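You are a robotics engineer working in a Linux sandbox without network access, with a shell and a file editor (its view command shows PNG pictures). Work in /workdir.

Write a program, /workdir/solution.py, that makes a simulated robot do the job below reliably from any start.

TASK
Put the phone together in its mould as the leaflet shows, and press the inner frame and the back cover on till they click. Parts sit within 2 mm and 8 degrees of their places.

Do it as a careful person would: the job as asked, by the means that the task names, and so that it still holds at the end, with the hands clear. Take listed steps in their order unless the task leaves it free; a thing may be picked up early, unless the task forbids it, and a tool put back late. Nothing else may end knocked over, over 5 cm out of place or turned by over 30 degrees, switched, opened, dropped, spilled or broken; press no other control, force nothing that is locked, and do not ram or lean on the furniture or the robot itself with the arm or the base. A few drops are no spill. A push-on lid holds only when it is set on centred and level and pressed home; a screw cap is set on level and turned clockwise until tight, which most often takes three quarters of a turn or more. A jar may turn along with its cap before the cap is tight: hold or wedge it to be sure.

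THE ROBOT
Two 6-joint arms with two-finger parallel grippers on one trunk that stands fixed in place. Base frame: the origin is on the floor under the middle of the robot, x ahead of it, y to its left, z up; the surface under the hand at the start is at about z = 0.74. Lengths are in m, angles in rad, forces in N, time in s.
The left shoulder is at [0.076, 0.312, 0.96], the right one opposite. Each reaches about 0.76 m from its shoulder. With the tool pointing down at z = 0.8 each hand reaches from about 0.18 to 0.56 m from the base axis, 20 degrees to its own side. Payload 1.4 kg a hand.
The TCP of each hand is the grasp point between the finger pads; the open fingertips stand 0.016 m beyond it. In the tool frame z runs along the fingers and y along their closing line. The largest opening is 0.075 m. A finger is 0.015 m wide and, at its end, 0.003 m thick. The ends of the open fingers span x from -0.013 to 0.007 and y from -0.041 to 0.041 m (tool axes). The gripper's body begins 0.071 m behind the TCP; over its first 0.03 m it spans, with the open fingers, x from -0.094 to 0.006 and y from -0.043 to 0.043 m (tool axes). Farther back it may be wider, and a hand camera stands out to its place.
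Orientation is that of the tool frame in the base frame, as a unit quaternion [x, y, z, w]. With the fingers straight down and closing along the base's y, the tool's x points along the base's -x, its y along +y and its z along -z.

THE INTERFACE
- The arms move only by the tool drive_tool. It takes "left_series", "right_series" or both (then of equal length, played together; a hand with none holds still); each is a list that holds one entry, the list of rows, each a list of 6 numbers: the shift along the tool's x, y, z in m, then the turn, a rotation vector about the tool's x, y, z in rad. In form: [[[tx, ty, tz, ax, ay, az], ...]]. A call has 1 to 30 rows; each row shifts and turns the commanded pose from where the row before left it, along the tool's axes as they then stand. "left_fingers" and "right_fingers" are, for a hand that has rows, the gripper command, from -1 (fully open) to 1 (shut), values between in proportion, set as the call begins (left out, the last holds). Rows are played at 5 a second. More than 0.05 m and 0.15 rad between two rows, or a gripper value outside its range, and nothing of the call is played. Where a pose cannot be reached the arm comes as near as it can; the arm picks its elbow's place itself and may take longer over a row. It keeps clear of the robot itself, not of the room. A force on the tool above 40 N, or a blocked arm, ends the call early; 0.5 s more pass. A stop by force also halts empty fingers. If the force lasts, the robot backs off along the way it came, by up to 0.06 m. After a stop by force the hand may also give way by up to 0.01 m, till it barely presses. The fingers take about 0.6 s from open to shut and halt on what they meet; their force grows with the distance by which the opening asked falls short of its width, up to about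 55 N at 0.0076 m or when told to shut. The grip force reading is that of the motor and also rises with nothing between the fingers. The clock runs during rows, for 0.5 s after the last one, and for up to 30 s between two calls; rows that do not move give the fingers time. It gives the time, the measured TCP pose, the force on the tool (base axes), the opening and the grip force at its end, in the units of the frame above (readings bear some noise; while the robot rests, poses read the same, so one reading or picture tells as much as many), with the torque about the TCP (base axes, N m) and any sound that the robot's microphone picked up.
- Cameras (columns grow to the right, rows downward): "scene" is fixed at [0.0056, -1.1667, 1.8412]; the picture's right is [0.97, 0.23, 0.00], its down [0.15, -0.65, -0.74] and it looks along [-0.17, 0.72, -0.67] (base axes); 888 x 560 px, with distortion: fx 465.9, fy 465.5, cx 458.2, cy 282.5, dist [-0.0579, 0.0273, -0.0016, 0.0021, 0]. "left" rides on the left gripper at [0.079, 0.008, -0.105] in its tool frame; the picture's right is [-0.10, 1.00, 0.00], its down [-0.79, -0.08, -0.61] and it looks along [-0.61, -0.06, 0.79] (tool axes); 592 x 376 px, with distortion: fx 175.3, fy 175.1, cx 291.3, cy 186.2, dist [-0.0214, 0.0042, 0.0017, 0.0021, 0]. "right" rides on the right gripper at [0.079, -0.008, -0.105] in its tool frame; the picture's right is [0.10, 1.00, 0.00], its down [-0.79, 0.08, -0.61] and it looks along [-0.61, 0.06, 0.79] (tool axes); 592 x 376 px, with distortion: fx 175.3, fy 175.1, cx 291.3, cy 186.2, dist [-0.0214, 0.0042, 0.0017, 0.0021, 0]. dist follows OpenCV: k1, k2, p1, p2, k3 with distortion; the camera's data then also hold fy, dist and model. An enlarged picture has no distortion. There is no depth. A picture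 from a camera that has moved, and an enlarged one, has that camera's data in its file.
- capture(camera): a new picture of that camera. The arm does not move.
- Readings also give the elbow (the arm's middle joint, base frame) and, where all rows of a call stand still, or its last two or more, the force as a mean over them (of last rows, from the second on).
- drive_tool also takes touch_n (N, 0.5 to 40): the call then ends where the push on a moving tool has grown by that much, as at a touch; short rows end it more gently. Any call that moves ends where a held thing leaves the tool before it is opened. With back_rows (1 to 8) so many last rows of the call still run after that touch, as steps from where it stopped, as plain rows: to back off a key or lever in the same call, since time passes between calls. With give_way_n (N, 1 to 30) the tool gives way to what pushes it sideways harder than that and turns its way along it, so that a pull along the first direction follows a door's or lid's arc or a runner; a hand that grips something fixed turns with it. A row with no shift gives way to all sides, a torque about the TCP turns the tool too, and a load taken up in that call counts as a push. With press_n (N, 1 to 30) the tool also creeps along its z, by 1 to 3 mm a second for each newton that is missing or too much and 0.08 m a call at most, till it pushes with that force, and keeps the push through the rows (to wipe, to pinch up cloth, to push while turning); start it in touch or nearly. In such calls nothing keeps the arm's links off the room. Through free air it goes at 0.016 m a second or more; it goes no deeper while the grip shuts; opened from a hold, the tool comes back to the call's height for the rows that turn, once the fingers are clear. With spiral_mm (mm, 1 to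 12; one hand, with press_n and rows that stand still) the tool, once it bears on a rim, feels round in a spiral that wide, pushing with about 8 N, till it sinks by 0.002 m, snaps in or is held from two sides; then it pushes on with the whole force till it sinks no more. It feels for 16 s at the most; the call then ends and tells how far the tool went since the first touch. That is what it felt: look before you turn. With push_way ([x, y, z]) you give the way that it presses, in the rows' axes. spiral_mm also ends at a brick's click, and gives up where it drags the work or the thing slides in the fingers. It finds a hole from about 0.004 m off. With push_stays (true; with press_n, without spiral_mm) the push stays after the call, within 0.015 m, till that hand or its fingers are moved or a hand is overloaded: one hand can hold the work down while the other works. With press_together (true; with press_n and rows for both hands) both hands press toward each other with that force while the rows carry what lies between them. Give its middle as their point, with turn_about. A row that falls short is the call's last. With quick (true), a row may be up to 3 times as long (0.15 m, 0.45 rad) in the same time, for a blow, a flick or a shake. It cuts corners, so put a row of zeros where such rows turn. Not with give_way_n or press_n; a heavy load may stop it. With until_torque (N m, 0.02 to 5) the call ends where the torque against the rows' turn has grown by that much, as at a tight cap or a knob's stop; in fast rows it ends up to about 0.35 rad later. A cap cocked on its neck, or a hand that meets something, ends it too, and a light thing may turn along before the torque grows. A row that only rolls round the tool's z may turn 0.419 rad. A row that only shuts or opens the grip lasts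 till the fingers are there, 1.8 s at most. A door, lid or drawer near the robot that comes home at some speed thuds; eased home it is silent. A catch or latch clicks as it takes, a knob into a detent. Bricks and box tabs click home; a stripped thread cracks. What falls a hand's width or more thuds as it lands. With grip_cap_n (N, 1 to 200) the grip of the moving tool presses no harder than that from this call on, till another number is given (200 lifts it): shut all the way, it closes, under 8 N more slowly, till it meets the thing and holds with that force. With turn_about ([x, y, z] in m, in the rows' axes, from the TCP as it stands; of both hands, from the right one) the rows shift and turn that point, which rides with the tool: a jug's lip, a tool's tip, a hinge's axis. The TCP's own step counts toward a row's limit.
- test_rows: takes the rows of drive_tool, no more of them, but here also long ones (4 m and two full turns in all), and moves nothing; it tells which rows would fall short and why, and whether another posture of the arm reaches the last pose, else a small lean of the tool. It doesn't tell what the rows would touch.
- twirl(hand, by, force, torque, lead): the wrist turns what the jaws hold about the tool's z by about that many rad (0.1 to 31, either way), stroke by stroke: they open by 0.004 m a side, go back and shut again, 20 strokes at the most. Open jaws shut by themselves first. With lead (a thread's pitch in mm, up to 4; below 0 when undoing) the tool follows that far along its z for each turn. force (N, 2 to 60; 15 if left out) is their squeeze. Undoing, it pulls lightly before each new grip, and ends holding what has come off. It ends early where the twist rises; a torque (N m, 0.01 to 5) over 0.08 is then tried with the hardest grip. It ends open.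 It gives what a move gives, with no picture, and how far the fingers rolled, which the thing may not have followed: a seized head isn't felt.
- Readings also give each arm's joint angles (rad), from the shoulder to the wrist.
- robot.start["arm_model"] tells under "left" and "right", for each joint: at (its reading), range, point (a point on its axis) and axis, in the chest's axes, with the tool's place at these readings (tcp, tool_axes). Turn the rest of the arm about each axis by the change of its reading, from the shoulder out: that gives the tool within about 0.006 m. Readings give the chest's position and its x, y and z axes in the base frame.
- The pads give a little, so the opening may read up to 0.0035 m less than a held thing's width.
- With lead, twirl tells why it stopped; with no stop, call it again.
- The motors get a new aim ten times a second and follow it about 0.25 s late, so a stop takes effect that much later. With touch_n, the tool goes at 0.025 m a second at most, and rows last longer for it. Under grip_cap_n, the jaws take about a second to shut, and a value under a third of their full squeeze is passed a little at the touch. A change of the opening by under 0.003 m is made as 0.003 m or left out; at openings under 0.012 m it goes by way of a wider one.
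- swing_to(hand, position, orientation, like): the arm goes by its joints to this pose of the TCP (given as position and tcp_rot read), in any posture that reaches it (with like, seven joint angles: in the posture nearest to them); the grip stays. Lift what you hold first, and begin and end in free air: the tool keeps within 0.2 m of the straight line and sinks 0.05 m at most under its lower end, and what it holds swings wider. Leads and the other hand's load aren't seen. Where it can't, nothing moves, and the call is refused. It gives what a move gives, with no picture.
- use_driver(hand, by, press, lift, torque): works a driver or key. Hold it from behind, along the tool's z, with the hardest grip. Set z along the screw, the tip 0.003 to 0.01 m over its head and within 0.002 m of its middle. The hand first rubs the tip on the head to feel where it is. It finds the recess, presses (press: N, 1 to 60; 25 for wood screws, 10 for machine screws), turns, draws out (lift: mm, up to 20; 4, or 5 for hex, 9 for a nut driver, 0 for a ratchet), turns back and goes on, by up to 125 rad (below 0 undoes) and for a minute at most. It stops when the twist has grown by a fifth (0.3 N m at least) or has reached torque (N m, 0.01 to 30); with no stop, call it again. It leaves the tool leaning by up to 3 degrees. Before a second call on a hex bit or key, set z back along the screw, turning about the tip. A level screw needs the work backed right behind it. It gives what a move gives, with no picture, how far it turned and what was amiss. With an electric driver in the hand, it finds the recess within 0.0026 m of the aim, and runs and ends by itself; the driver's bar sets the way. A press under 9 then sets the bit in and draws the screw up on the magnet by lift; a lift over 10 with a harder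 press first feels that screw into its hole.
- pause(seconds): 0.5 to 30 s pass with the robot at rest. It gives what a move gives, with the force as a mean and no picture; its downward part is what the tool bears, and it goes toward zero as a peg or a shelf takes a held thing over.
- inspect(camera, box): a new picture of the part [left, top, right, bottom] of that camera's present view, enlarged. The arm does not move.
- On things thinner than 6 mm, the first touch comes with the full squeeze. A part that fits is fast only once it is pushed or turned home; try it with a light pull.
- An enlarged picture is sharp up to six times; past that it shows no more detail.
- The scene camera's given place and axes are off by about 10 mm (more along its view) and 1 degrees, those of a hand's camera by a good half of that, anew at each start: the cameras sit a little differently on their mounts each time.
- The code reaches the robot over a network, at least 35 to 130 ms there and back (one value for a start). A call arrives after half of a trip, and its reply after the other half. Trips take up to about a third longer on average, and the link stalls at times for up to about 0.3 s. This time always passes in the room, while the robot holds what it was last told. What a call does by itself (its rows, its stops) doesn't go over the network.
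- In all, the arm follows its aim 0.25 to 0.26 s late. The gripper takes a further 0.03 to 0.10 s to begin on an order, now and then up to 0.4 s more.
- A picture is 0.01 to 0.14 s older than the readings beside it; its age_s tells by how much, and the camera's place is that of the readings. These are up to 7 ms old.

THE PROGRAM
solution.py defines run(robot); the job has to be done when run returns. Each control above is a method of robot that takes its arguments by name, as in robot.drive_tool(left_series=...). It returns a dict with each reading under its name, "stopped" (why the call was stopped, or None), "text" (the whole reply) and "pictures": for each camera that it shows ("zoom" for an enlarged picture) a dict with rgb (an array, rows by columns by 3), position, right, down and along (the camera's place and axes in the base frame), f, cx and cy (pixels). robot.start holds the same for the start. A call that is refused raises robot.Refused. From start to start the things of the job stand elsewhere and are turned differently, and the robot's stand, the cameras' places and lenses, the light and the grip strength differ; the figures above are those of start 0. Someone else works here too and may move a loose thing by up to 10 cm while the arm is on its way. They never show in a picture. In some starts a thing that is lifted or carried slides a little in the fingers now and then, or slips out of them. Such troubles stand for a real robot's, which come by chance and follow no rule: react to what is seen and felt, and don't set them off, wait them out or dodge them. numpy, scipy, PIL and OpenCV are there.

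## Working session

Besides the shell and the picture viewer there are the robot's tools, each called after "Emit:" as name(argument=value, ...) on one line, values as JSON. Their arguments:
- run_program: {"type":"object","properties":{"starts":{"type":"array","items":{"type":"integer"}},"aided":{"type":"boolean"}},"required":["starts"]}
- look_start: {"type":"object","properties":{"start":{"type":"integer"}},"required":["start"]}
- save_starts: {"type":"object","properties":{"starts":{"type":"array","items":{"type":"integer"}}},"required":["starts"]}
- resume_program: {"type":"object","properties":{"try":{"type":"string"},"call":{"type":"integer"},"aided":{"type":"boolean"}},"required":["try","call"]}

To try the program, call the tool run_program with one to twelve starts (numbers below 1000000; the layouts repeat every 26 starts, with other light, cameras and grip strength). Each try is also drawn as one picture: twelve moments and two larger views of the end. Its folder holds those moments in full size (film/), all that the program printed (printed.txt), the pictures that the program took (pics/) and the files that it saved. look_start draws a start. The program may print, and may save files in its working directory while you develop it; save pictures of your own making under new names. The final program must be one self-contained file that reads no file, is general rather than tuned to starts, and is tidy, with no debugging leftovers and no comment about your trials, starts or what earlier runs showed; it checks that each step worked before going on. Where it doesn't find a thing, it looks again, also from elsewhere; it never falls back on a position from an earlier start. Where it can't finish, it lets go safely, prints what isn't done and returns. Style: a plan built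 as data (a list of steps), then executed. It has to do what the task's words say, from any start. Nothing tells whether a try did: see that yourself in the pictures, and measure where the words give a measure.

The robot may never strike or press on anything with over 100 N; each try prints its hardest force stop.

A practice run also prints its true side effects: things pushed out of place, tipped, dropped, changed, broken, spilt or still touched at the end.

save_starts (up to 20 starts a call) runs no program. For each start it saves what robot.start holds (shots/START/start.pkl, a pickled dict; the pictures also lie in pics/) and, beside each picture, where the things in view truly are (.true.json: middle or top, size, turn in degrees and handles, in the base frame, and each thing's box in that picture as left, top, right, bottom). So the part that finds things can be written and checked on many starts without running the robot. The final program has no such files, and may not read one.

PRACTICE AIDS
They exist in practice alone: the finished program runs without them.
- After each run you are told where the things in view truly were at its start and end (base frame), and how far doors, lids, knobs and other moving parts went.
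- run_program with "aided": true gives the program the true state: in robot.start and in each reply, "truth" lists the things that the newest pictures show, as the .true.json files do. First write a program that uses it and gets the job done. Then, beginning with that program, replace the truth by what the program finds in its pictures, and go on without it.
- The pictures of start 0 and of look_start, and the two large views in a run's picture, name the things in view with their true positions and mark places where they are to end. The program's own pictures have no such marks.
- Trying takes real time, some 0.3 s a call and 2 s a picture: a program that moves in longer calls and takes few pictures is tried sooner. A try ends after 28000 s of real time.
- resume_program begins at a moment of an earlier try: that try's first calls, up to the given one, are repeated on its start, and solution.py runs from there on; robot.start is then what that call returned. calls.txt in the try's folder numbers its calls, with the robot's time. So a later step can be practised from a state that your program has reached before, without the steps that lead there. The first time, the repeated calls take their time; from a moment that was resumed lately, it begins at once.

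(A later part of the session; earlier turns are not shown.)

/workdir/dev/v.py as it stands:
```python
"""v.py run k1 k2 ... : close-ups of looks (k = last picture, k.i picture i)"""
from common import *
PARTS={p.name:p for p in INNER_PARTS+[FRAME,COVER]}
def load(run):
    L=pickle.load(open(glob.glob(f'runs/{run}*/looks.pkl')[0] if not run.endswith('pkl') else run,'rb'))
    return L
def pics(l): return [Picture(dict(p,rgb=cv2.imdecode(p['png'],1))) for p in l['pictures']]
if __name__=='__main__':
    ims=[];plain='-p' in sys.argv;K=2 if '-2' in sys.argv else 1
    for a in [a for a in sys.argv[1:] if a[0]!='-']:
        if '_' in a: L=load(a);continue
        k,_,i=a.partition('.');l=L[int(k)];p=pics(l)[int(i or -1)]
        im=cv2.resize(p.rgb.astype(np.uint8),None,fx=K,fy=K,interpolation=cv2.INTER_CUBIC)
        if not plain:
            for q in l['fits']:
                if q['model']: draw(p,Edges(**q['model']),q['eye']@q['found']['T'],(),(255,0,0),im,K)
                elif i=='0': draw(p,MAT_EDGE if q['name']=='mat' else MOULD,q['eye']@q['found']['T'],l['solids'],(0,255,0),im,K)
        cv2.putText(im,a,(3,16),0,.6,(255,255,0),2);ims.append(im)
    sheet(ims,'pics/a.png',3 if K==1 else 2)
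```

```bash
cd /workdir; cut -c1-230 runs/045_start119/log.txt | grep -v AIM | head -100
```

```text
TRUTH scene c 828
STATE take off inner frame 828
PICK inner frame left spot [51.90 0.00 1.55 0.00 0.00 90.00] roll/pitch [ -0. -27.] elbows (1.20 1.07) cost 21.36 cpu 4.98 c 828
  L0l t1442 c834 tip [ 45.7 -13.3  16.8] d [-3.2 -0.4 -2.6] mou 0.83/201 !mat 0.23/79 inn 0.99/138 [0.94 -19.49 5.12 -0.19 0.44 0.24] 
  L1l t1448 c839 tip [ 52.5 -17.2  12.3] d [ 1.3 -0.8 -0. ] mou 0.81/197 !mat 0.46/81 inn 0.96/135 [0.92 -19.50 5.15 -0.16 0.42 0.23] 
  L2l t1454 c843 tip [ 53.4 -14.5  10.5] d [1.  0.1 1.1] mou 0.82/200 !mat 0.31/79 inn 0.97/136 [0.90 -19.49 5.15 -0.14 0.41 0.24] 
  L3l t1476 c853 tip [ 50.4 -15.7   9. ] d [-1.4 -0.2 -0.6] mou 0.84/200 mat 0.92/100 inn 0.95/133 [0.89 -19.53 5.18 -0.15 0.36 0.20] 
  L4l t1482 c857 tip [ 52.5 -14.7   9.3] d [-0.1  0.2 -0. ] mou 0.81/197 mat 0.85/93 inn 0.96/134 [0.88 -19.54 5.19 -0.15 0.34 0.20] 
  HOPS 13 first [-1.6 -0.8 -0.7] rms [0.8 0.8 1. ] bias [ 0.   0.3 -0.1 -0.3 -0.1 -0.1]
  CLOSED at [1.01 0.23 0.23 -0.13 -0.13 0.05] opening 44.20 of 45.40 kick [0.3 0.9 1.5]
  L5l t1486 c861 tip [ 52.4 -13.3  11. ] d [-0.4  0.5  0.2] !mou 0.50/202 !mou 0.51/203 mou 0.51/204 mat 0.93/104 inn 0.96/135 [0.52 -19.26 5.90 -0.16 0.31 0.25] 
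     held 0.98/137 44.20 [0.11 0.01 -0.15 -0.00 0.05 -0.01] to seat [0.12 -0.08 2.40 -0.16 0.31 -0.13]
  IN HAND [2.07 -0.01 1.53 -0.30 -0.51 -0.03]
TRUTH after pick c 862 inner frame [0.494, 0.035, 0.762] -90.0 tilt 0 [0.759, 0.764];
  L6l t1492 c866 tip [-91.6  89.9  22.4] d [ 3.6 -0.6  1.4] all 0.62/162 mat 0.72/51 mou 0.92/103 + 
     held 0.97/136 44.20 [0.10 0.02 -0.13 0.01 0.07 -0.00] to seat [-143.02 104.49 13.07 0.14 -0.41 -0.65]
  L7l t1498 c871 tip [-96.9  88.5   6.8] d [-0.4  0.6  0.5] all 0.83/201 mat 0.77/48 mou 0.88/93 + 
     held 0.98/137 44.20 [0.13 0.02 -0.18 0.01 0.08 -0.01] to seat [-148.21 102.91 -2.14 -0.24 -0.10 -0.38]
  L8l t1507 c876 tip [-96.4  90.    2.7] d [0.5 0.1 0.4] all 0.66/179 mat 0.90/53 mou 0.85/88 + 
     held 0.97/136 44.20 [0.09 0.01 -0.17 0.00 -0.31 0.00] to seat [-147.72 104.56 -6.17 -0.14 -0.02 -0.52]
  HOPS 4 first [-0.5 -2.2 -0.9] rms [0.7 1.1 1.8] bias [ 0.   0.1 -0.1 -0.2 -0.1 -0.1]
  RELEASE inner frame [-147.72 104.56 -6.17 -0.14 -0.02 -0.52] spare 8 c 876
     kick [ 1.3 -0.2  0.4]
  L9l t1517 c886 tip [-175.   -35.9  150.2] d [-0.5 -0.5 -0.2] all 0.89/741 mat 1.00/414 mou 0.91/268 +rul 1.00/85 
cand inner frame ((0.84 -148.50 83.81 -2.94 -0.03) (0.34 -52.64 66.40 -7.70 -177.40) (0.33 -93.13 114.69 0.72 -89.56))
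  L10l t1524 c889 tip [-174.   -31.7   32.5] d [-0.2  0.6 -0.1] all 0.81/502 mat 0.68/175 mou 0.88/225 +rul 1.00/40 inn 0.87/212 [-148.91 83.38 -3.41 0.16 0.02 0.17] 
  L11l t1527 c892 tip [-115.2    5.5   33.2] d [-1.8  0.2  0. ] all 0.77/439 !mat 0.51/98 mou 0.87/239 +inn 0.89/255 [-148.67 83.73 -3.48 0.21 -0.01 0.11] 
TRUTH after take_off c 893 inner frame [0.598, 0.183, 0.752] -90.0 tilt 0 [0.75, 0.754];
STATE check 893
  L12l t1530 c898 tip [-43.5 -86.6  61. ] d [-1.8 -0.2 -0.8] !all 0.58/426 all 0.59/432 mat 0.96/245 !mou 0.56/131 +-rul 0.89/66 
STATE large camera 898
TROUBLE the large camera is not where it was c 901
  L13l t1534 c901 tip [ -12.4 -103.9   30. ] d [ 0.  -0.3 -1.2] mou 0.83/302 !mat 0.63/32 !lar 0.45/38 [63.57 2.34 0.04 -17.63 8.77 0.29] !lar 0.43/36 [63.51 2.33 0.08 -16.16 11.12 0.37] 
STATE check 901
  L14l t1536 c906 tip [-40.3 -87.6  61.8] d [ 1.  -0.2  1. ] all 0.69/503 mat 0.97/243 !mou 0.59/141 +-rul 0.91/67 
STATE large camera 906
  L15l t1540 c912 tip [ -13.6 -104.2  154.5] d [ 0.3 -1.   0.3] all 0.88/842 mat 1.00/379 mou 0.94/296 +-rul 1.00/70 
cand large camera ((0.67 62.87 1.60 3.17 -0.07) (0.46 -26.16 12.65 -9.44 0.85) (0.44 -18.62 9.25 -2.21 -0.30))
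TROUBLE the large camera is not where it was c 915
  L16l t1546 c915 tip [ -12.9 -103.7   30.1] d [-0.9  0.8 -1. ] mou 0.80/315 !mat 0.44/22 !lar 0.50/42 [63.18 1.26 -1.05 -5.34 -0.46 -0.59] !lar 0.38/32 [56.65 5.40 -2.94 -2.40 -2.77 1.25] 
TROUBLE the large camera is not where it was c 918
  L17l t1548 c918 tip [-64.5 -69.2  33.2] d [1.4 0.6 0.8] mou 0.78/246 mat 1.00/53 
  L18l t1552 c924 tip [-52.  -82.7 148.2] d [-0.4  0.  -0.1] all 0.83/787 mat 0.98/384 mou 0.93/293 ++rul 1.00/78 
  L19l t1555 c930 tip [-147.4  -43.2  153.2] d [2.4 1.2 1.3] all 0.82/777 mat 0.96/405 mou 0.93/276 -+rul 1.00/89 
  L20r t1563 c937 tip [167.6 -67.5 146.9] d [ 0.5 -1.1 -2.1] all 0.91/676 mat 1.00/384 mou 0.92/239 --rul 1.00/89 
cand large camera ((0.66 62.76 1.61 3.32 0.83) (0.48 -26.60 8.50 -4.79 0.31) (0.46 79.16 -40.93 0.22 0.46))
TROUBLE the large camera is not where it was c 941
  L21l t1575 c941 tip [-73.4 -71.9  27.5] d [-2.9 -0.9 -1.3] mou 0.80/239 mat 1.00/52 
  L22l t1579 c947 tip [-192.  -111.4  149.6] d [2.7 0.8 0. ] all 0.90/751 mat 1.00/352 mou 0.93/239 ++rul 1.00/89 
  L23l t1583 c953 tip [ -16.9 -107.4  149.6] d [-2.5  1.  -0.8] all 0.90/853 mat 1.00/393 mou 0.95/291 ++rul 0.88/74 
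  L24r t1592 c960 tip [ 196.3 -115.5  146. ] d [-0.5 -0.3 -0.1] all 0.92/593 mat 1.00/339 mou 0.95/193 -rul 1.00/89 
cand large camera ((0.63 63.57 2.35 2.15 -0.16) (0.49 59.10 28.56 -11.34 -1.09) (0.46 -65.37 21.11 -3.99 0.16))
TROUBLE the large camera is not where it was c 963
  L25r t1600 c963 tip [123.8 -78.5  32.5] d [0.3 1.9 0.7] mou 0.73/256 mat 0.95/62 !lar 0.48/13 [59.61 29.75 -4.27 -1.54 -0.49 -0.93] !lar 0.41/11 [59.59 30.29 -4.48 -1.38 0.63 -1.23] 
  L26r t1603 c969 tip [220.3 -42.6 149.1] d [-2.2 -0.7  0.5] all 0.84/807 mat 1.00/416 mou 0.92/271 --rul 1.00/89 
  L27r t1606 c975 tip [113.3 -89.6 155. ] d [1.6 0.7 0.2] all 0.83/719 mat 0.98/351 mou 0.71/227 -+rul 0.99/76 
  L28l t1614 c982 tip [-204.6  -32.4  153.6] d [ 3.  -0.1  1.5] all 0.65/612 mat 0.74/292 mou 0.70/206 -+rul 1.00/81 
cand large camera ((0.74 63.16 3.35 1.01 0.29) (0.48 62.33 20.27 -0.46 -0.24) (0.42 -39.79 3.05 -8.90 -8.95))
TROUBLE the large camera is not where it was c 985
  L29l t1622 c985 tip [-25.6 -96.6  30.5] d [-4.6  0.4 -1.7] mou 0.76/288 mat 0.82/32 !lar 0.37/15 [57.87 22.01 -12.13 -2.68 -5.42 0.03] !lar 0.27/11 [61.01 21.30 0.28 -1.70 -2.54 0.21] 
TROUBLE the large camera was not found c 985
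STATE check 985
  L30l t1625 c990 tip [-36.7 -88.5  60.9] d [ 1.8 -0.8  0. ] all 0.66/489 mat 0.97/238 !mou 0.60/149 +-rul 0.88/64 
STATE large camera 990
  L31l t1628 c996 tip [-22.1 -99.4 151.7] d [-1.1  0.7 -0.1] all 0.87/828 mat 1.00/379 mou 0.95/299 +-rul 1.00/70 
cand large camera ((0.63 63.36 2.19 2.36 -0.00) (0.47 -39.68 3.63 4.38 0.51) (0.39 -24.45 -1.90 -2.46 -1.31))
  L32l t1634 c999 tip [ -11.6 -101.    32.7] d [-0.8  0.5 -0.3] mou 0.80/316 !mat 0.65/31 !lar 0.56/47 [63.51 1.99 -1.40 -5.13 0.28 0.02] lar 0.56/47 [63.48 1.89 -1.37 -5.22 0.13 -0.16] 
TROUBLE the large camera is not where it was c 1002
  L33l t1636 c1002 tip [-10.6 -32.1  32.7] d [ 1.2 -0.4  0.6] mou 0.79/360 mat 1.00/26 !lar 0.46/31 [62.59 0.72 -0.83 -5.22 0.31 0.20] !lar 0.40/27 [62.19 -1.93 -0.50 -5.48 0.31 -0.39] 
TROUBLE the large camera is not where it was c 1005
  L34l t1639 c1005 tip [-71.6 -67.4  31.4] d [1.  0.2 0.3] mou 0.83/282 mat 1.00/57 !lar 0.35/29 [-38.92 1.81 -9.53 -1.11 9.22 0.18] !lar 0.32/27 [-39.49 1.70 -8.90 -0.77 8.08 -0.25] 
  L35l t1642 c1011 tip [-53.9 -82.4 149.4] d [-0.6 -0.1 -0. ] all 0.90/840 mat 0.98/382 mou 0.96/300 ++rul 0.97/77 
  L36l t1646 c1017 tip [-148.4  -42.3  150.1] d [2.5 0.1 0.5] all 0.83/779 mat 0.96/402 mou 0.93/274 -+rul 1.00/89 
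  L37r t1654 c1024 tip [167.8 -68.5 145.1] d [ 0.4 -0.7 -0.9] all 0.92/685 mat 1.00/382 mou 0.92/240 --rul 1.00/89 
cand large camera ((0.67 63.11 1.91 2.85 0.08) (0.49 84.07 -37.98 -3.96 0.08) (0.47 -16.94 8.99 -5.44 0.20))
  L38r t1661 c1027 tip [113.  -87.9  29. ] d [-0.   0.4 -0.8] mou 0.73/242 mat 1.00/46 !lar 0.67/38 [80.03 -37.66 14.91 8.89 -1.02 -0.37] lar 0.63/36 [79.23 -36.25 14.49 2.18 -1.42 -1.25] 
TROUBLE the large camera is not where it was c 1030
  L39r t1664 c1030 tip [ 53.4 -52.8  27. ] d [ 1.1  0.3 -0.1] mou 0.79/320 mat 1.00/18 !lar 0.41/34 [72.26 -25.01 7.00 5.20 -0.62 -2.38] !lar 0.49/40 [74.10 -31.84 12.81 3.09 -1.90 -2.91] 
  L40l t1674 c1038 tip [-197.4 -112.4  147.7] d [-0.9  0.7 -0.1] all 0.91/769 mat 1.00/381 mou 0.93/232 ++rul 1.00/89 
  L41l t1679 c1044 tip [ -14.9 -110.7  148. ] d [-1.4 -0.6 -1.7] all 0.85/811 mat 0.97/381 mou 0.95/291 ++rul 0.90/76 
  L42r t1687 c1051 tip [ 197.  -115.9  148.7] d [-0.9 -0.8  0.1] all 0.92/599 mat 1.00/341 mou 0.95/197 +rul 1.00/89 
cand large camera ((0.62 63.60 2.48 2.09 -0.01) (0.43 58.82 29.15 -12.19 -1.07) (0.42 71.52 -28.92 -5.14 30.91))
  L43r t1694 c1057 tip [225.4 -42.5 153.4] d [-1.8  0.9  2. ] all 0.79/766 mat 0.91/379 mou 0.91/268 -+rul 1.00/89 
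  L44r t1697 c1063 tip [113.7 -90.  148.6] d [ 1.   0.3 -0.4] all 0.83/706 mat 0.97/352 !mou 0.62/221 -+rul 0.97/77 
  L45l t1705 c1070 tip [-206.7  -27.4  149.5] d [2.2 1.2 2. ] all 0.74/689 mat 1.00/380 mou 0.92/271 -+rul 1.00/74 
cand large camera ((0.74 63.11 3.38 0.98 0.24) (0.45 -27.17 -1.12 -3.07 0.58) (0.44 -35.25 0.14 -4.42 -4.06))
TROUBLE the large camera is not where it was c 1073
  L46l t1712 c1073 tip [-69.1 -70.7  31.9] d [-3.5  0.6 -1.1] mou 0.82/269 mat 1.00/44 
TROUBLE the large camera was not found c 1073
STATE check 1073
  L47l t1714 c1078 tip [-42.6 -85.9  59.6] d [-0.4 -0.3  0. ] all 0.66/481 mat 0.95/239 !mou 0.24/81 +-rul 0.93/69 
STATE large camera 1078
  L48l t1717 c1084 tip [-62.7 -76.7 153.3] d [ 2.4 -1.6  0.2] all 0.83/746 mat 0.99/394 mou 0.91/285 +-rul 1.00/81 
cand large camera ((0.63 63.74 2.54 1.85 0.01) (0.46 -17.76 7.19 -3.08 0.09) (0.45 78.91 -41.59 0.53 -0.09))
  L49l t1723 c1087 tip [ -15.5 -102.1   30.1] d [-3.   1.7 -0.1] mou 0.76/299 !mat 0.54/32 !lar 0.56/47 [63.88 2.35 -1.53 -4.55 0.03 -0.08] lar 0.57/48 [63.84 2.30 -1.51 -4.56 0.08 -0.03] 
TROUBLE the large camera is not where it was c 1090
  L50l t1726 c1090 tip [-14.1 -33.9  31.6] d [ 2.4 -1.2 -0.2] mou 0.82/371 mat 1.00/25 !lar 0.42/28 [62.83 0.98 -0.92 -4.66 0.21 0.09] !lar 0.44/29 [63.57 1.57 -1.37 -4.61 0.11 0.04] 
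TROUBLE the large camera is not where it was c 1093
  L51l t1728 c1093 tip [-60.8 -73.6  32.5] d [-0.4  0.7  0.8] mou 0.80/263 mat 1.00/42 
  L52l t1731 c1099 tip [-51.1 -82.5 149.1] d [-0.   0.2 -0.6] all 0.91/858 mat 0.97/379 mou 0.96/300 ++rul 0.99/77 
```

```bash
cd /workdir; cut -c1-230 runs/045_start119/log.txt | grep -v AIM | tail -n +101 | grep -v "^  L.* all " | head -120; python3 dev/v.py 045_start119 12.3 13 32 33 -2
```

```text
cand large camera ((0.69 62.59 1.38 3.62 0.25) (0.45 79.74 -40.80 -0.56 0.26) (0.45 40.78 1.79 8.12 0.01))
cand large camera ((0.61 63.61 2.68 1.85 -0.01) (0.47 -65.67 20.96 -3.57 -0.31) (0.42 -39.63 6.94 -2.56 0.83))
TROUBLE the large camera is not where it was c 1136
  L58l t1778 c1136 tip [-98.2 -57.9  32.2] d [1.1 0.7 1.1] mou 0.82/291 mat 0.99/70 
cand large camera ((0.73 63.08 3.69 0.60 0.69) (0.45 62.88 19.86 -0.00 0.54) (0.43 215.38 107.10 -1.93 0.14))
TROUBLE the large camera is not where it was c 1160
  L62l t1807 c1160 tip [-21.6 -97.8  34.2] d [-3.7 -0.1 -1.4] mou 0.78/306 mat 0.83/35 !lar 0.45/20 [63.80 19.23 -0.26 -5.72 -2.20 0.74] !lar 0.43/19 [63.54 19.22 -0.28 -5.80 -2.39 0.89] 
TROUBLE the large camera was not found c 1160
STATE check 1160
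STATE charging board 1165
  L64l t1813 c1168 tip [-85.  -61.7  32.1] d [0.2 0.7 0.1] mou 0.86/291 mat 1.00/62 cha 1.00/54 [-58.86 -2.88 2.08 0.07 0.78 1.03] 
  L65l t1816 c1171 tip [-83.1   9.   33.1] d [ 2.2 -0.6  0.6] mou 0.82/378 mat 0.82/14 cha 0.91/49 [-58.84 -2.84 2.03 0.17 0.96 1.03] 
  OFFSET charging board [-0.08 0.12 0.03 0.17 0.96 0.75] sd z 0.28 c 1171
STATE large camera 1171
cand large camera ((0.65 62.97 1.70 3.02 -0.05) (0.44 -38.08 11.90 -8.47 0.72) (0.40 70.00 -8.68 -2.03 -13.92))
TROUBLE the large camera is not where it was c 1180
  L67l t1824 c1180 tip [ -14.  -100.1   34. ] d [-0.8  0.8 -0.2] mou 0.80/317 !mat 0.48/33 !lar 0.38/32 [61.51 1.89 -1.93 2.35 -0.64 -0.32] !lar 0.37/31 [56.35 5.02 -2.98 -2.08 -3.18 0.08] 
cand large camera ((0.65 63.20 1.95 2.72 0.09) (0.43 -28.38 -2.89 -1.71 0.66) (0.42 -10.31 11.42 -5.29 0.04))
cand large camera ((0.63 63.43 2.53 2.22 -0.12) (0.49 -65.80 21.66 -1.69 0.21) (0.45 58.83 28.99 -12.05 -1.51))
TROUBLE the large camera is not where it was c 1223
  L74l t1874 c1223 tip [-98.5 -57.1  28.9] d [1.5 0.8 0.9] mou 0.82/290 mat 1.00/72 
cand large camera ((0.74 63.03 3.59 0.68 0.04) (0.45 62.33 20.52 -0.76 0.44) (0.43 -33.59 -1.40 -2.72 -4.47))
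TROUBLE the large camera is not where it was c 1247
  L78l t1903 c1247 tip [-21.3 -98.2  33. ] d [-2.9  0.1 -0.7] mou 0.77/301 mat 0.83/35 !lar 0.41/16 [64.11 18.05 -8.94 1.27 0.90 0.43] !lar 0.54/21 [63.08 18.22 -9.00 1.36 0.24 0.23] 
TROUBLE the large camera was not found c 1247
STATE check 1247
STATE large camera 1252
cand large camera ((0.66 62.89 1.55 3.17 0.10) (0.44 -38.01 12.30 -8.91 0.77) (0.42 -27.42 -0.58 -4.15 0.68))
TROUBLE the large camera is not where it was c 1261
  L81l t1914 c1261 tip [ -14.  -101.4   34.8] d [-1.   1.3  0.3] mou 0.81/319 mat 0.75/36 !lar 0.39/33 [61.13 2.02 -1.94 2.42 -0.29 -0.41] !lar 0.39/33 [61.01 1.61 -1.81 1.94 -0.95 -1.66] 
cand large camera ((0.68 62.75 1.49 3.42 0.19) (0.47 82.63 -38.83 -2.16 -0.08) (0.40 -26.87 -0.23 -5.68 -4.17))
  L85r t1936 c1283 tip [117.5 -85.5  31.3] d [ 1.6  1.1 -0.4] mou 0.77/258 mat 1.00/46 !lar 0.63/33 [78.33 -38.95 16.25 8.76 -1.11 -0.77] lar 0.63/33 [77.64 -37.86 15.49 9.15 -1.25 -1.13] 
TROUBLE the large camera is not where it was c 1286
  L86r t1939 c1286 tip [ 57.  -52.8  31.1] d [-0.3 -0.9 -1. ] mou 0.80/334 mat 1.00/17 !lar 0.36/30 [72.69 -29.16 9.50 12.29 -4.97 -6.27] !lar 0.51/43 [74.12 -30.65 13.59 10.77 -3.29 -3.54] 
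cand large camera ((0.66 62.62 1.15 4.08 -0.22) (0.43 -65.40 20.83 -3.44 0.41) (0.43 69.85 -30.88 -1.99 31.81))
cand large camera ((0.73 62.92 3.67 0.67 0.71) (0.46 -36.06 0.69 -5.28 -3.52) (0.45 63.21 18.84 1.24 -0.04))
  L93l t1986 c1329 tip [-73.  -67.7  31.4] d [-3.2  0.5 -1. ] mou 0.84/282 mat 1.00/48 lar 0.95/20 [-34.54 0.01 -3.99 -2.70 0.43 -2.42] 
  L94l t1989 c1332 tip [-138.5  -69.6   31. ] d [ 2.3 -0.4  0.5] mou 0.84/243 mat 1.00/66 lar 1.00/13 [-34.27 0.50 -4.31 -2.43 0.33 -2.53] 
TROUBLE there is no way to take the large camera c 1332
TRUTH after pick c 1333
STATE check 1333
STATE large camera 1338
cand large camera ((0.64 64.53 3.35 0.66 -0.06) (0.50 79.07 -41.06 0.52 2.45) (0.43 -38.02 6.79 -6.02 0.72))
TROUBLE the large camera is not where it was c 1347
  L97l t2001 c1347 tip [ -15.6 -100.3   32.2] d [-3.1  1.4 -0.4] mou 0.80/316 !mat 0.52/31 !lar 0.45/38 [64.85 3.28 0.08 -11.06 10.81 -0.06] !lar 0.40/34 [63.64 4.39 -0.30 -10.74 9.50 -0.26] 
TROUBLE the large camera is not where it was c 1352
  L98r t2012 c1352 tip [107.7 -90.1  26.4] d [ 1.9  1.  -1.3] mou 0.70/203 mat 1.00/47 !lar 0.49/18 [74.76 -41.26 17.52 -3.08 -2.38 2.55] !lar 0.49/18 [74.08 -40.22 16.84 -2.83 -2.17 2.64] 
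cand large camera ((0.75 63.30 3.55 0.74 0.65) (0.43 -32.72 6.15 -13.90 6.50) (0.43 62.19 22.45 -2.90 -2.62))
cand large camera ((0.63 63.43 2.35 2.29 -0.00) (0.56 45.99 3.81 -2.87 0.09) (0.47 59.82 27.33 -9.94 -1.68))
  L105r t2063 c1395 tip [106.8 -89.   31.5] d [ 1.4  1.  -0.5] mou 0.67/234 mat 1.00/51 !lar 0.71/15 [44.36 3.13 -0.31 0.00 -0.90 0.17] lar 0.71/15 [44.25 3.26 -0.36 0.02 -0.72 0.23] 
  L106r t2066 c1398 tip [ 47.1 -55.1  30.6] d [-0.2 -1.  -0.7] mou 0.70/306 mat 1.00/31 lar 0.77/24 [47.53 -2.64 1.42 10.02 -6.36 -7.79] 
TROUBLE there is no way to take the large camera c 1398
TRUTH after pick c 1399
STATE check 1399
STATE large camera 1404
cand large camera ((0.77 63.17 3.58 0.57 0.62) (0.45 -39.90 7.31 -16.98 -1.60) (0.43 -38.59 2.32 -9.11 -8.51))
  L109r t2077 c1413 tip [116.4 -84.2  31. ] d [ 0.5  1.2 -0.1] mou 0.66/231 mat 1.00/55 lar 0.80/66 [63.02 3.30 1.68 0.64 0.70 0.65] 
  L110r t2080 c1416 tip [117.  -14.6  30.6] d [-0.2  0.  -0. ] mou 0.73/283 !mat 0.33/46 lar 0.87/73 [63.42 2.61 2.04 0.66 0.58 0.40] 
  L111r t2082 c1419 tip [116.2 -83.3  35. ] d [ 0.9  0.5 -0.3] mou 0.78/223 !mat 0.62/50 lar 0.81/68 [63.67 2.26 2.23 0.53 0.65 0.28] 
  L112r t2085 c1422 tip [114.5 -14.2  34.9] d [-1.5 -0.7 -0.1] mou 0.79/279 !mat 0.39/37 lar 0.87/73 [63.53 2.47 2.13 0.68 0.69 0.21] 
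  OFFSET large camera [-0.11 0.29 0.13 0.68 0.69 -0.03] sd z 0.25 c 1422
STATE nudge 1422
  L113l t2096 c1427 tip [-74.5 -72.   27.8] d [ 0.4 -0.   0.4] mou 0.87/275 mat 1.00/34 lou 1.00/60 [-58.70 -40.84 2.05 0.11 0.00 0.21] 
  L114l t2099 c1430 tip [-73.7  -2.9  29. ] d [ 2.  -0.4  0.9] mou 0.86/340 mat 1.00/12 lou 1.00/60 [-58.67 -40.75 1.96 -0.05 0.12 0.20] 
  OFFSET loudspeaker [-0.01 0.13 -0.04 -0.05 0.12 -0.07] sd z 0.21 c 1430
  L115l t2104 c1433 tip [-59.4 -42.1  15. ] d [-3.2  1.7 -1. ] mou 0.88/276 mat 1.00/42 
  L116l t2110 c1437 tip [-52.9 -41.4  13.1] d [ 0.3 -0.   0.2] mou 0.87/281 mat 0.77/34 
  L117l t2112 c1439 tip [-53.6 -41.7   8.8] d [ 0.3 -0.4 -0.1] mou 0.87/277 mat 1.00/43 
  HOPS 2 first [ 0.4 -0.6  0.3] rms [0.3 0.5 0.2] bias [-0.1  0.   0.  -0.2 -0.  -0.1]
  PUSH clicks -1 calls 3 tip [-40.7 -21.6  15.5]
  L118l t2128 c1449 tip [-71.8 -71.   30.3] d [ 1.4 -0.8 -0. ] mou 0.74/255 mat 1.00/30 lou 1.00/60 [-58.53 -40.82 2.14 0.02 0.18 -0.24] 
  L119l t2131 c1452 tip [-72.1  -0.9  33.8] d [ 1.2 -0.3  1.1] mou 0.73/303 mat 1.00/27 lou 1.00/60 [-58.45 -40.59 1.93 -0.08 0.19 -0.32] 
  OFFSET loudspeaker [0.20 0.30 -0.07 -0.08 0.19 -0.61] sd z 0.21 c 1452
TRUTH after nudge c 1453
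STATE inner frame 1453
PICK inner frame left spot [51.90 0.00 0.80 0.00 0.00 90.00] roll/pitch [ -0. -24.] elbows (0.94 1.09) cost 17.86 cpu 7.82 c 1453
  HOPS 11 first [ 0.2 -2.  -1.1] rms [0.6 1.1 1.8] bias [-0.   0.  -0.2  0.  -0.1 -0. ]
  CLOSED at [0.18 0.48 0.43 -0.17 0.04 -0.03] opening 44.20 of 45.40 kick [ 0.5 -0.2 -0.1]
     held 0.98/137 44.20 [-0.13 -0.01 0.08 0.03 -0.22 0.01] to seat [-148.39 103.67 -6.60 -0.00 0.43 -0.21]
  IN HAND [-0.15 -0.11 0.56 -0.65 0.06 -0.29]
TRUTH after pick c 1481
  L125l t2188 c1485 tip [ 50.2 -15.2  16.5] d [-1.7 -0.1 -3.2] mou 0.86/166 mat 0.92/98 
     held 0.97/136 44.20 [-0.17 -0.00 0.10 0.03 -0.20 0.01] to seat [-2.10 0.32 9.85 -0.41 0.22 0.11]
  L126l t2193 c1490 tip [ 52.1 -16.3  14.8] d [-0.2  0.6  0.6] mou 0.84/162 mat 0.93/98 
     held 0.97/136 44.20 [-0.16 -0.00 0.08 0.04 -0.22 0.01] to seat [-0.26 -0.65 8.04 -0.07 0.16 0.06]
  L127l t2205 c1496 tip [ 53.3 -15.9  12.8] d [ 0.4 -0.3  0.3] mou 0.94/179 mat 0.92/98 
     held 0.98/137 44.20 [-0.16 -0.00 -0.17 -0.04 -1.53 0.09] to seat [0.97 -0.16 5.72 0.02 -0.18 -0.08]
  HOPS 5 first [-0.  -1.3 -1.2] rms [0.5 0.6 1.3] bias [-0.  -0.1 -0.2  0.2 -0.1 -0. ]
  RELEASE inner frame [0.97 -0.16 5.72 0.02 -0.18 -0.08] spare 8 c 1496
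     kick [0.1 0.  0.2]
TRUTH after place c 1498 inner frame [0.494, 0.035, 0.761] -90.0 tilt 0 [0.759, 0.762];
  L128l t2210 c1502 tip [ 52.  -17.6  15.3] d [ 0.  -0.4 -0.6] mou 0.94/246 mat 0.92/93 inn 0.99/139 [0.33 -19.79 4.89 0.12 -0.03 0.33] 
  L129l t2216 c1507 tip [-5.6 19.5 19.7] d [ 1.7 -0.2  1. ] mou 0.88/273 mat 0.94/92 inn 0.99/139 [0.32 -19.76 4.87 0.14 -0.01 0.37] 
  OFFSET inner frame [-0.08 -0.70 1.37 0.14 -0.01 0.03] sd z 0.09 c 1507
STATE press inner frame 1507
  L130l t2222 c1510 tip [ -4.8 -17.   24.9] d [-0.6  1.9  1.3] mou 0.96/223 mat 1.00/116 
  L131l t2227 c1514 tip [ -5.1 -19.5  14.1] d [-0.4  0.1 -0.4] mou 0.96/219 mat 1.00/110 
  L132l t2230 c1516 tip [ -4.8 -19.9  11.8] d [-0.   0.2 -0.1] mou 0.96/221 mat 1.00/109 
  HOPS 2 first [-0.2 -0.3 -0.3] rms [0.3 0.7 1.1] bias [-0.1  0.   0.  -0.2 -0.1 -0. ]
  HEARD snap c 1520
  PUSH clicks 0 calls 4 tip [ -3.9 -19.8   8.2]
TRUTH after press c 1523 inner frame [0.494, 0.035, 0.759] -90.0 tilt 0 [0.758, 0.761];
STATE back cover 1523
PICK back cover right spot [53.50 20.00 1.80 0.00 0.00 90.00] roll/pitch [ -0. -27.] elbows (0.91 1.21) cost 16.66 cpu 8.36 c 1523
  HOPS 5 first [ 0.8 -2.8 -3.2] rms [0.7 0.8 1.3] bias [ 0.   0.  -0.2 -0.2  0.1 -0.1]
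  CLOSED at [0.24 1.00 0.32 0.36 -0.15 -0.10] opening 35.00 of 36 kick [-0.3  0.7  0.6]
  L136r t2286 c1544 tip [201.6 110.9   1.4] d [ 0.6  0.  -0.4] mat 0.63/89 !mat 0.63/89 bac 0.93/222 [148.27 86.56 -2.86 -0.61 0.57 0.36] 
     held 0.93/224 35.00 [0.04 0.00 -0.06 0.01 0.03 0.00] to seat [148.35 105.16 -10.36 -0.61 0.58 0.06]
  IN HAND [0.32 0.07 0.94 -0.33 -0.97 -0.74]
TRUTH after pick c 1545  back cover [0.6, -0.113, 0.752] -89.0 tilt 1 [0.75, 0.755];
  L137r t2293 c1549 tip [55.6  6.2 18. ] d [ 2.   0.7 -1.5] mou 0.94/186 !mat 0.66/115 
     held 0.97/233 35.00 [0.02 0.00 -0.04 -0.02 -0.09 0.02] to seat [1.88 1.34 5.28 -0.33 -0.24 0.25]
  L138r t2298 c1554 tip [53.1  4.  17.7] d [-1.1 -0.6  0.9] mou 0.92/184 !mat 0.15/98 
     held 0.93/223 35.00 [-0.21 0.00 0.23 -0.04 -0.07 0.14] to seat [-0.80 -0.57 5.01 0.18 -0.03 -0.08]
  L139r t2304 c1558 tip [52.9  4.1 14.8] d [-0.6 -0.3 -0.6] mou 0.83/197 !mat 0.15/95 
     held 0.97/232 35.00 [-0.36 0.01 0.49 -0.11 0.37 0.31] to seat [-1.04 -0.55 2.28 -0.17 0.03 0.02]
  L140r t2316 c1564 tip [54.3  5.4 13.7] d [ 0.2  0.3 -0.9] mou 0.86/204 mat 0.94/132 MOULD MOVED 0.5
     held 0.97/233 35.00 [-0.25 0.01 0.36 -0.09 0.37 0.22] to seat [-0.09 0.84 1.04 -0.15 -0.09 0.02]
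  HOPS 7 first [ 0.3 -0.1 -2.3] rms [0.6 1.2 0.6] bias [ 0.   0.  -0.3  0.1  0.1 -0. ]
  RELEASE back cover [-0.09 0.84 1.04 -0.15 -0.09 0.02] spare 8 c 1564
```

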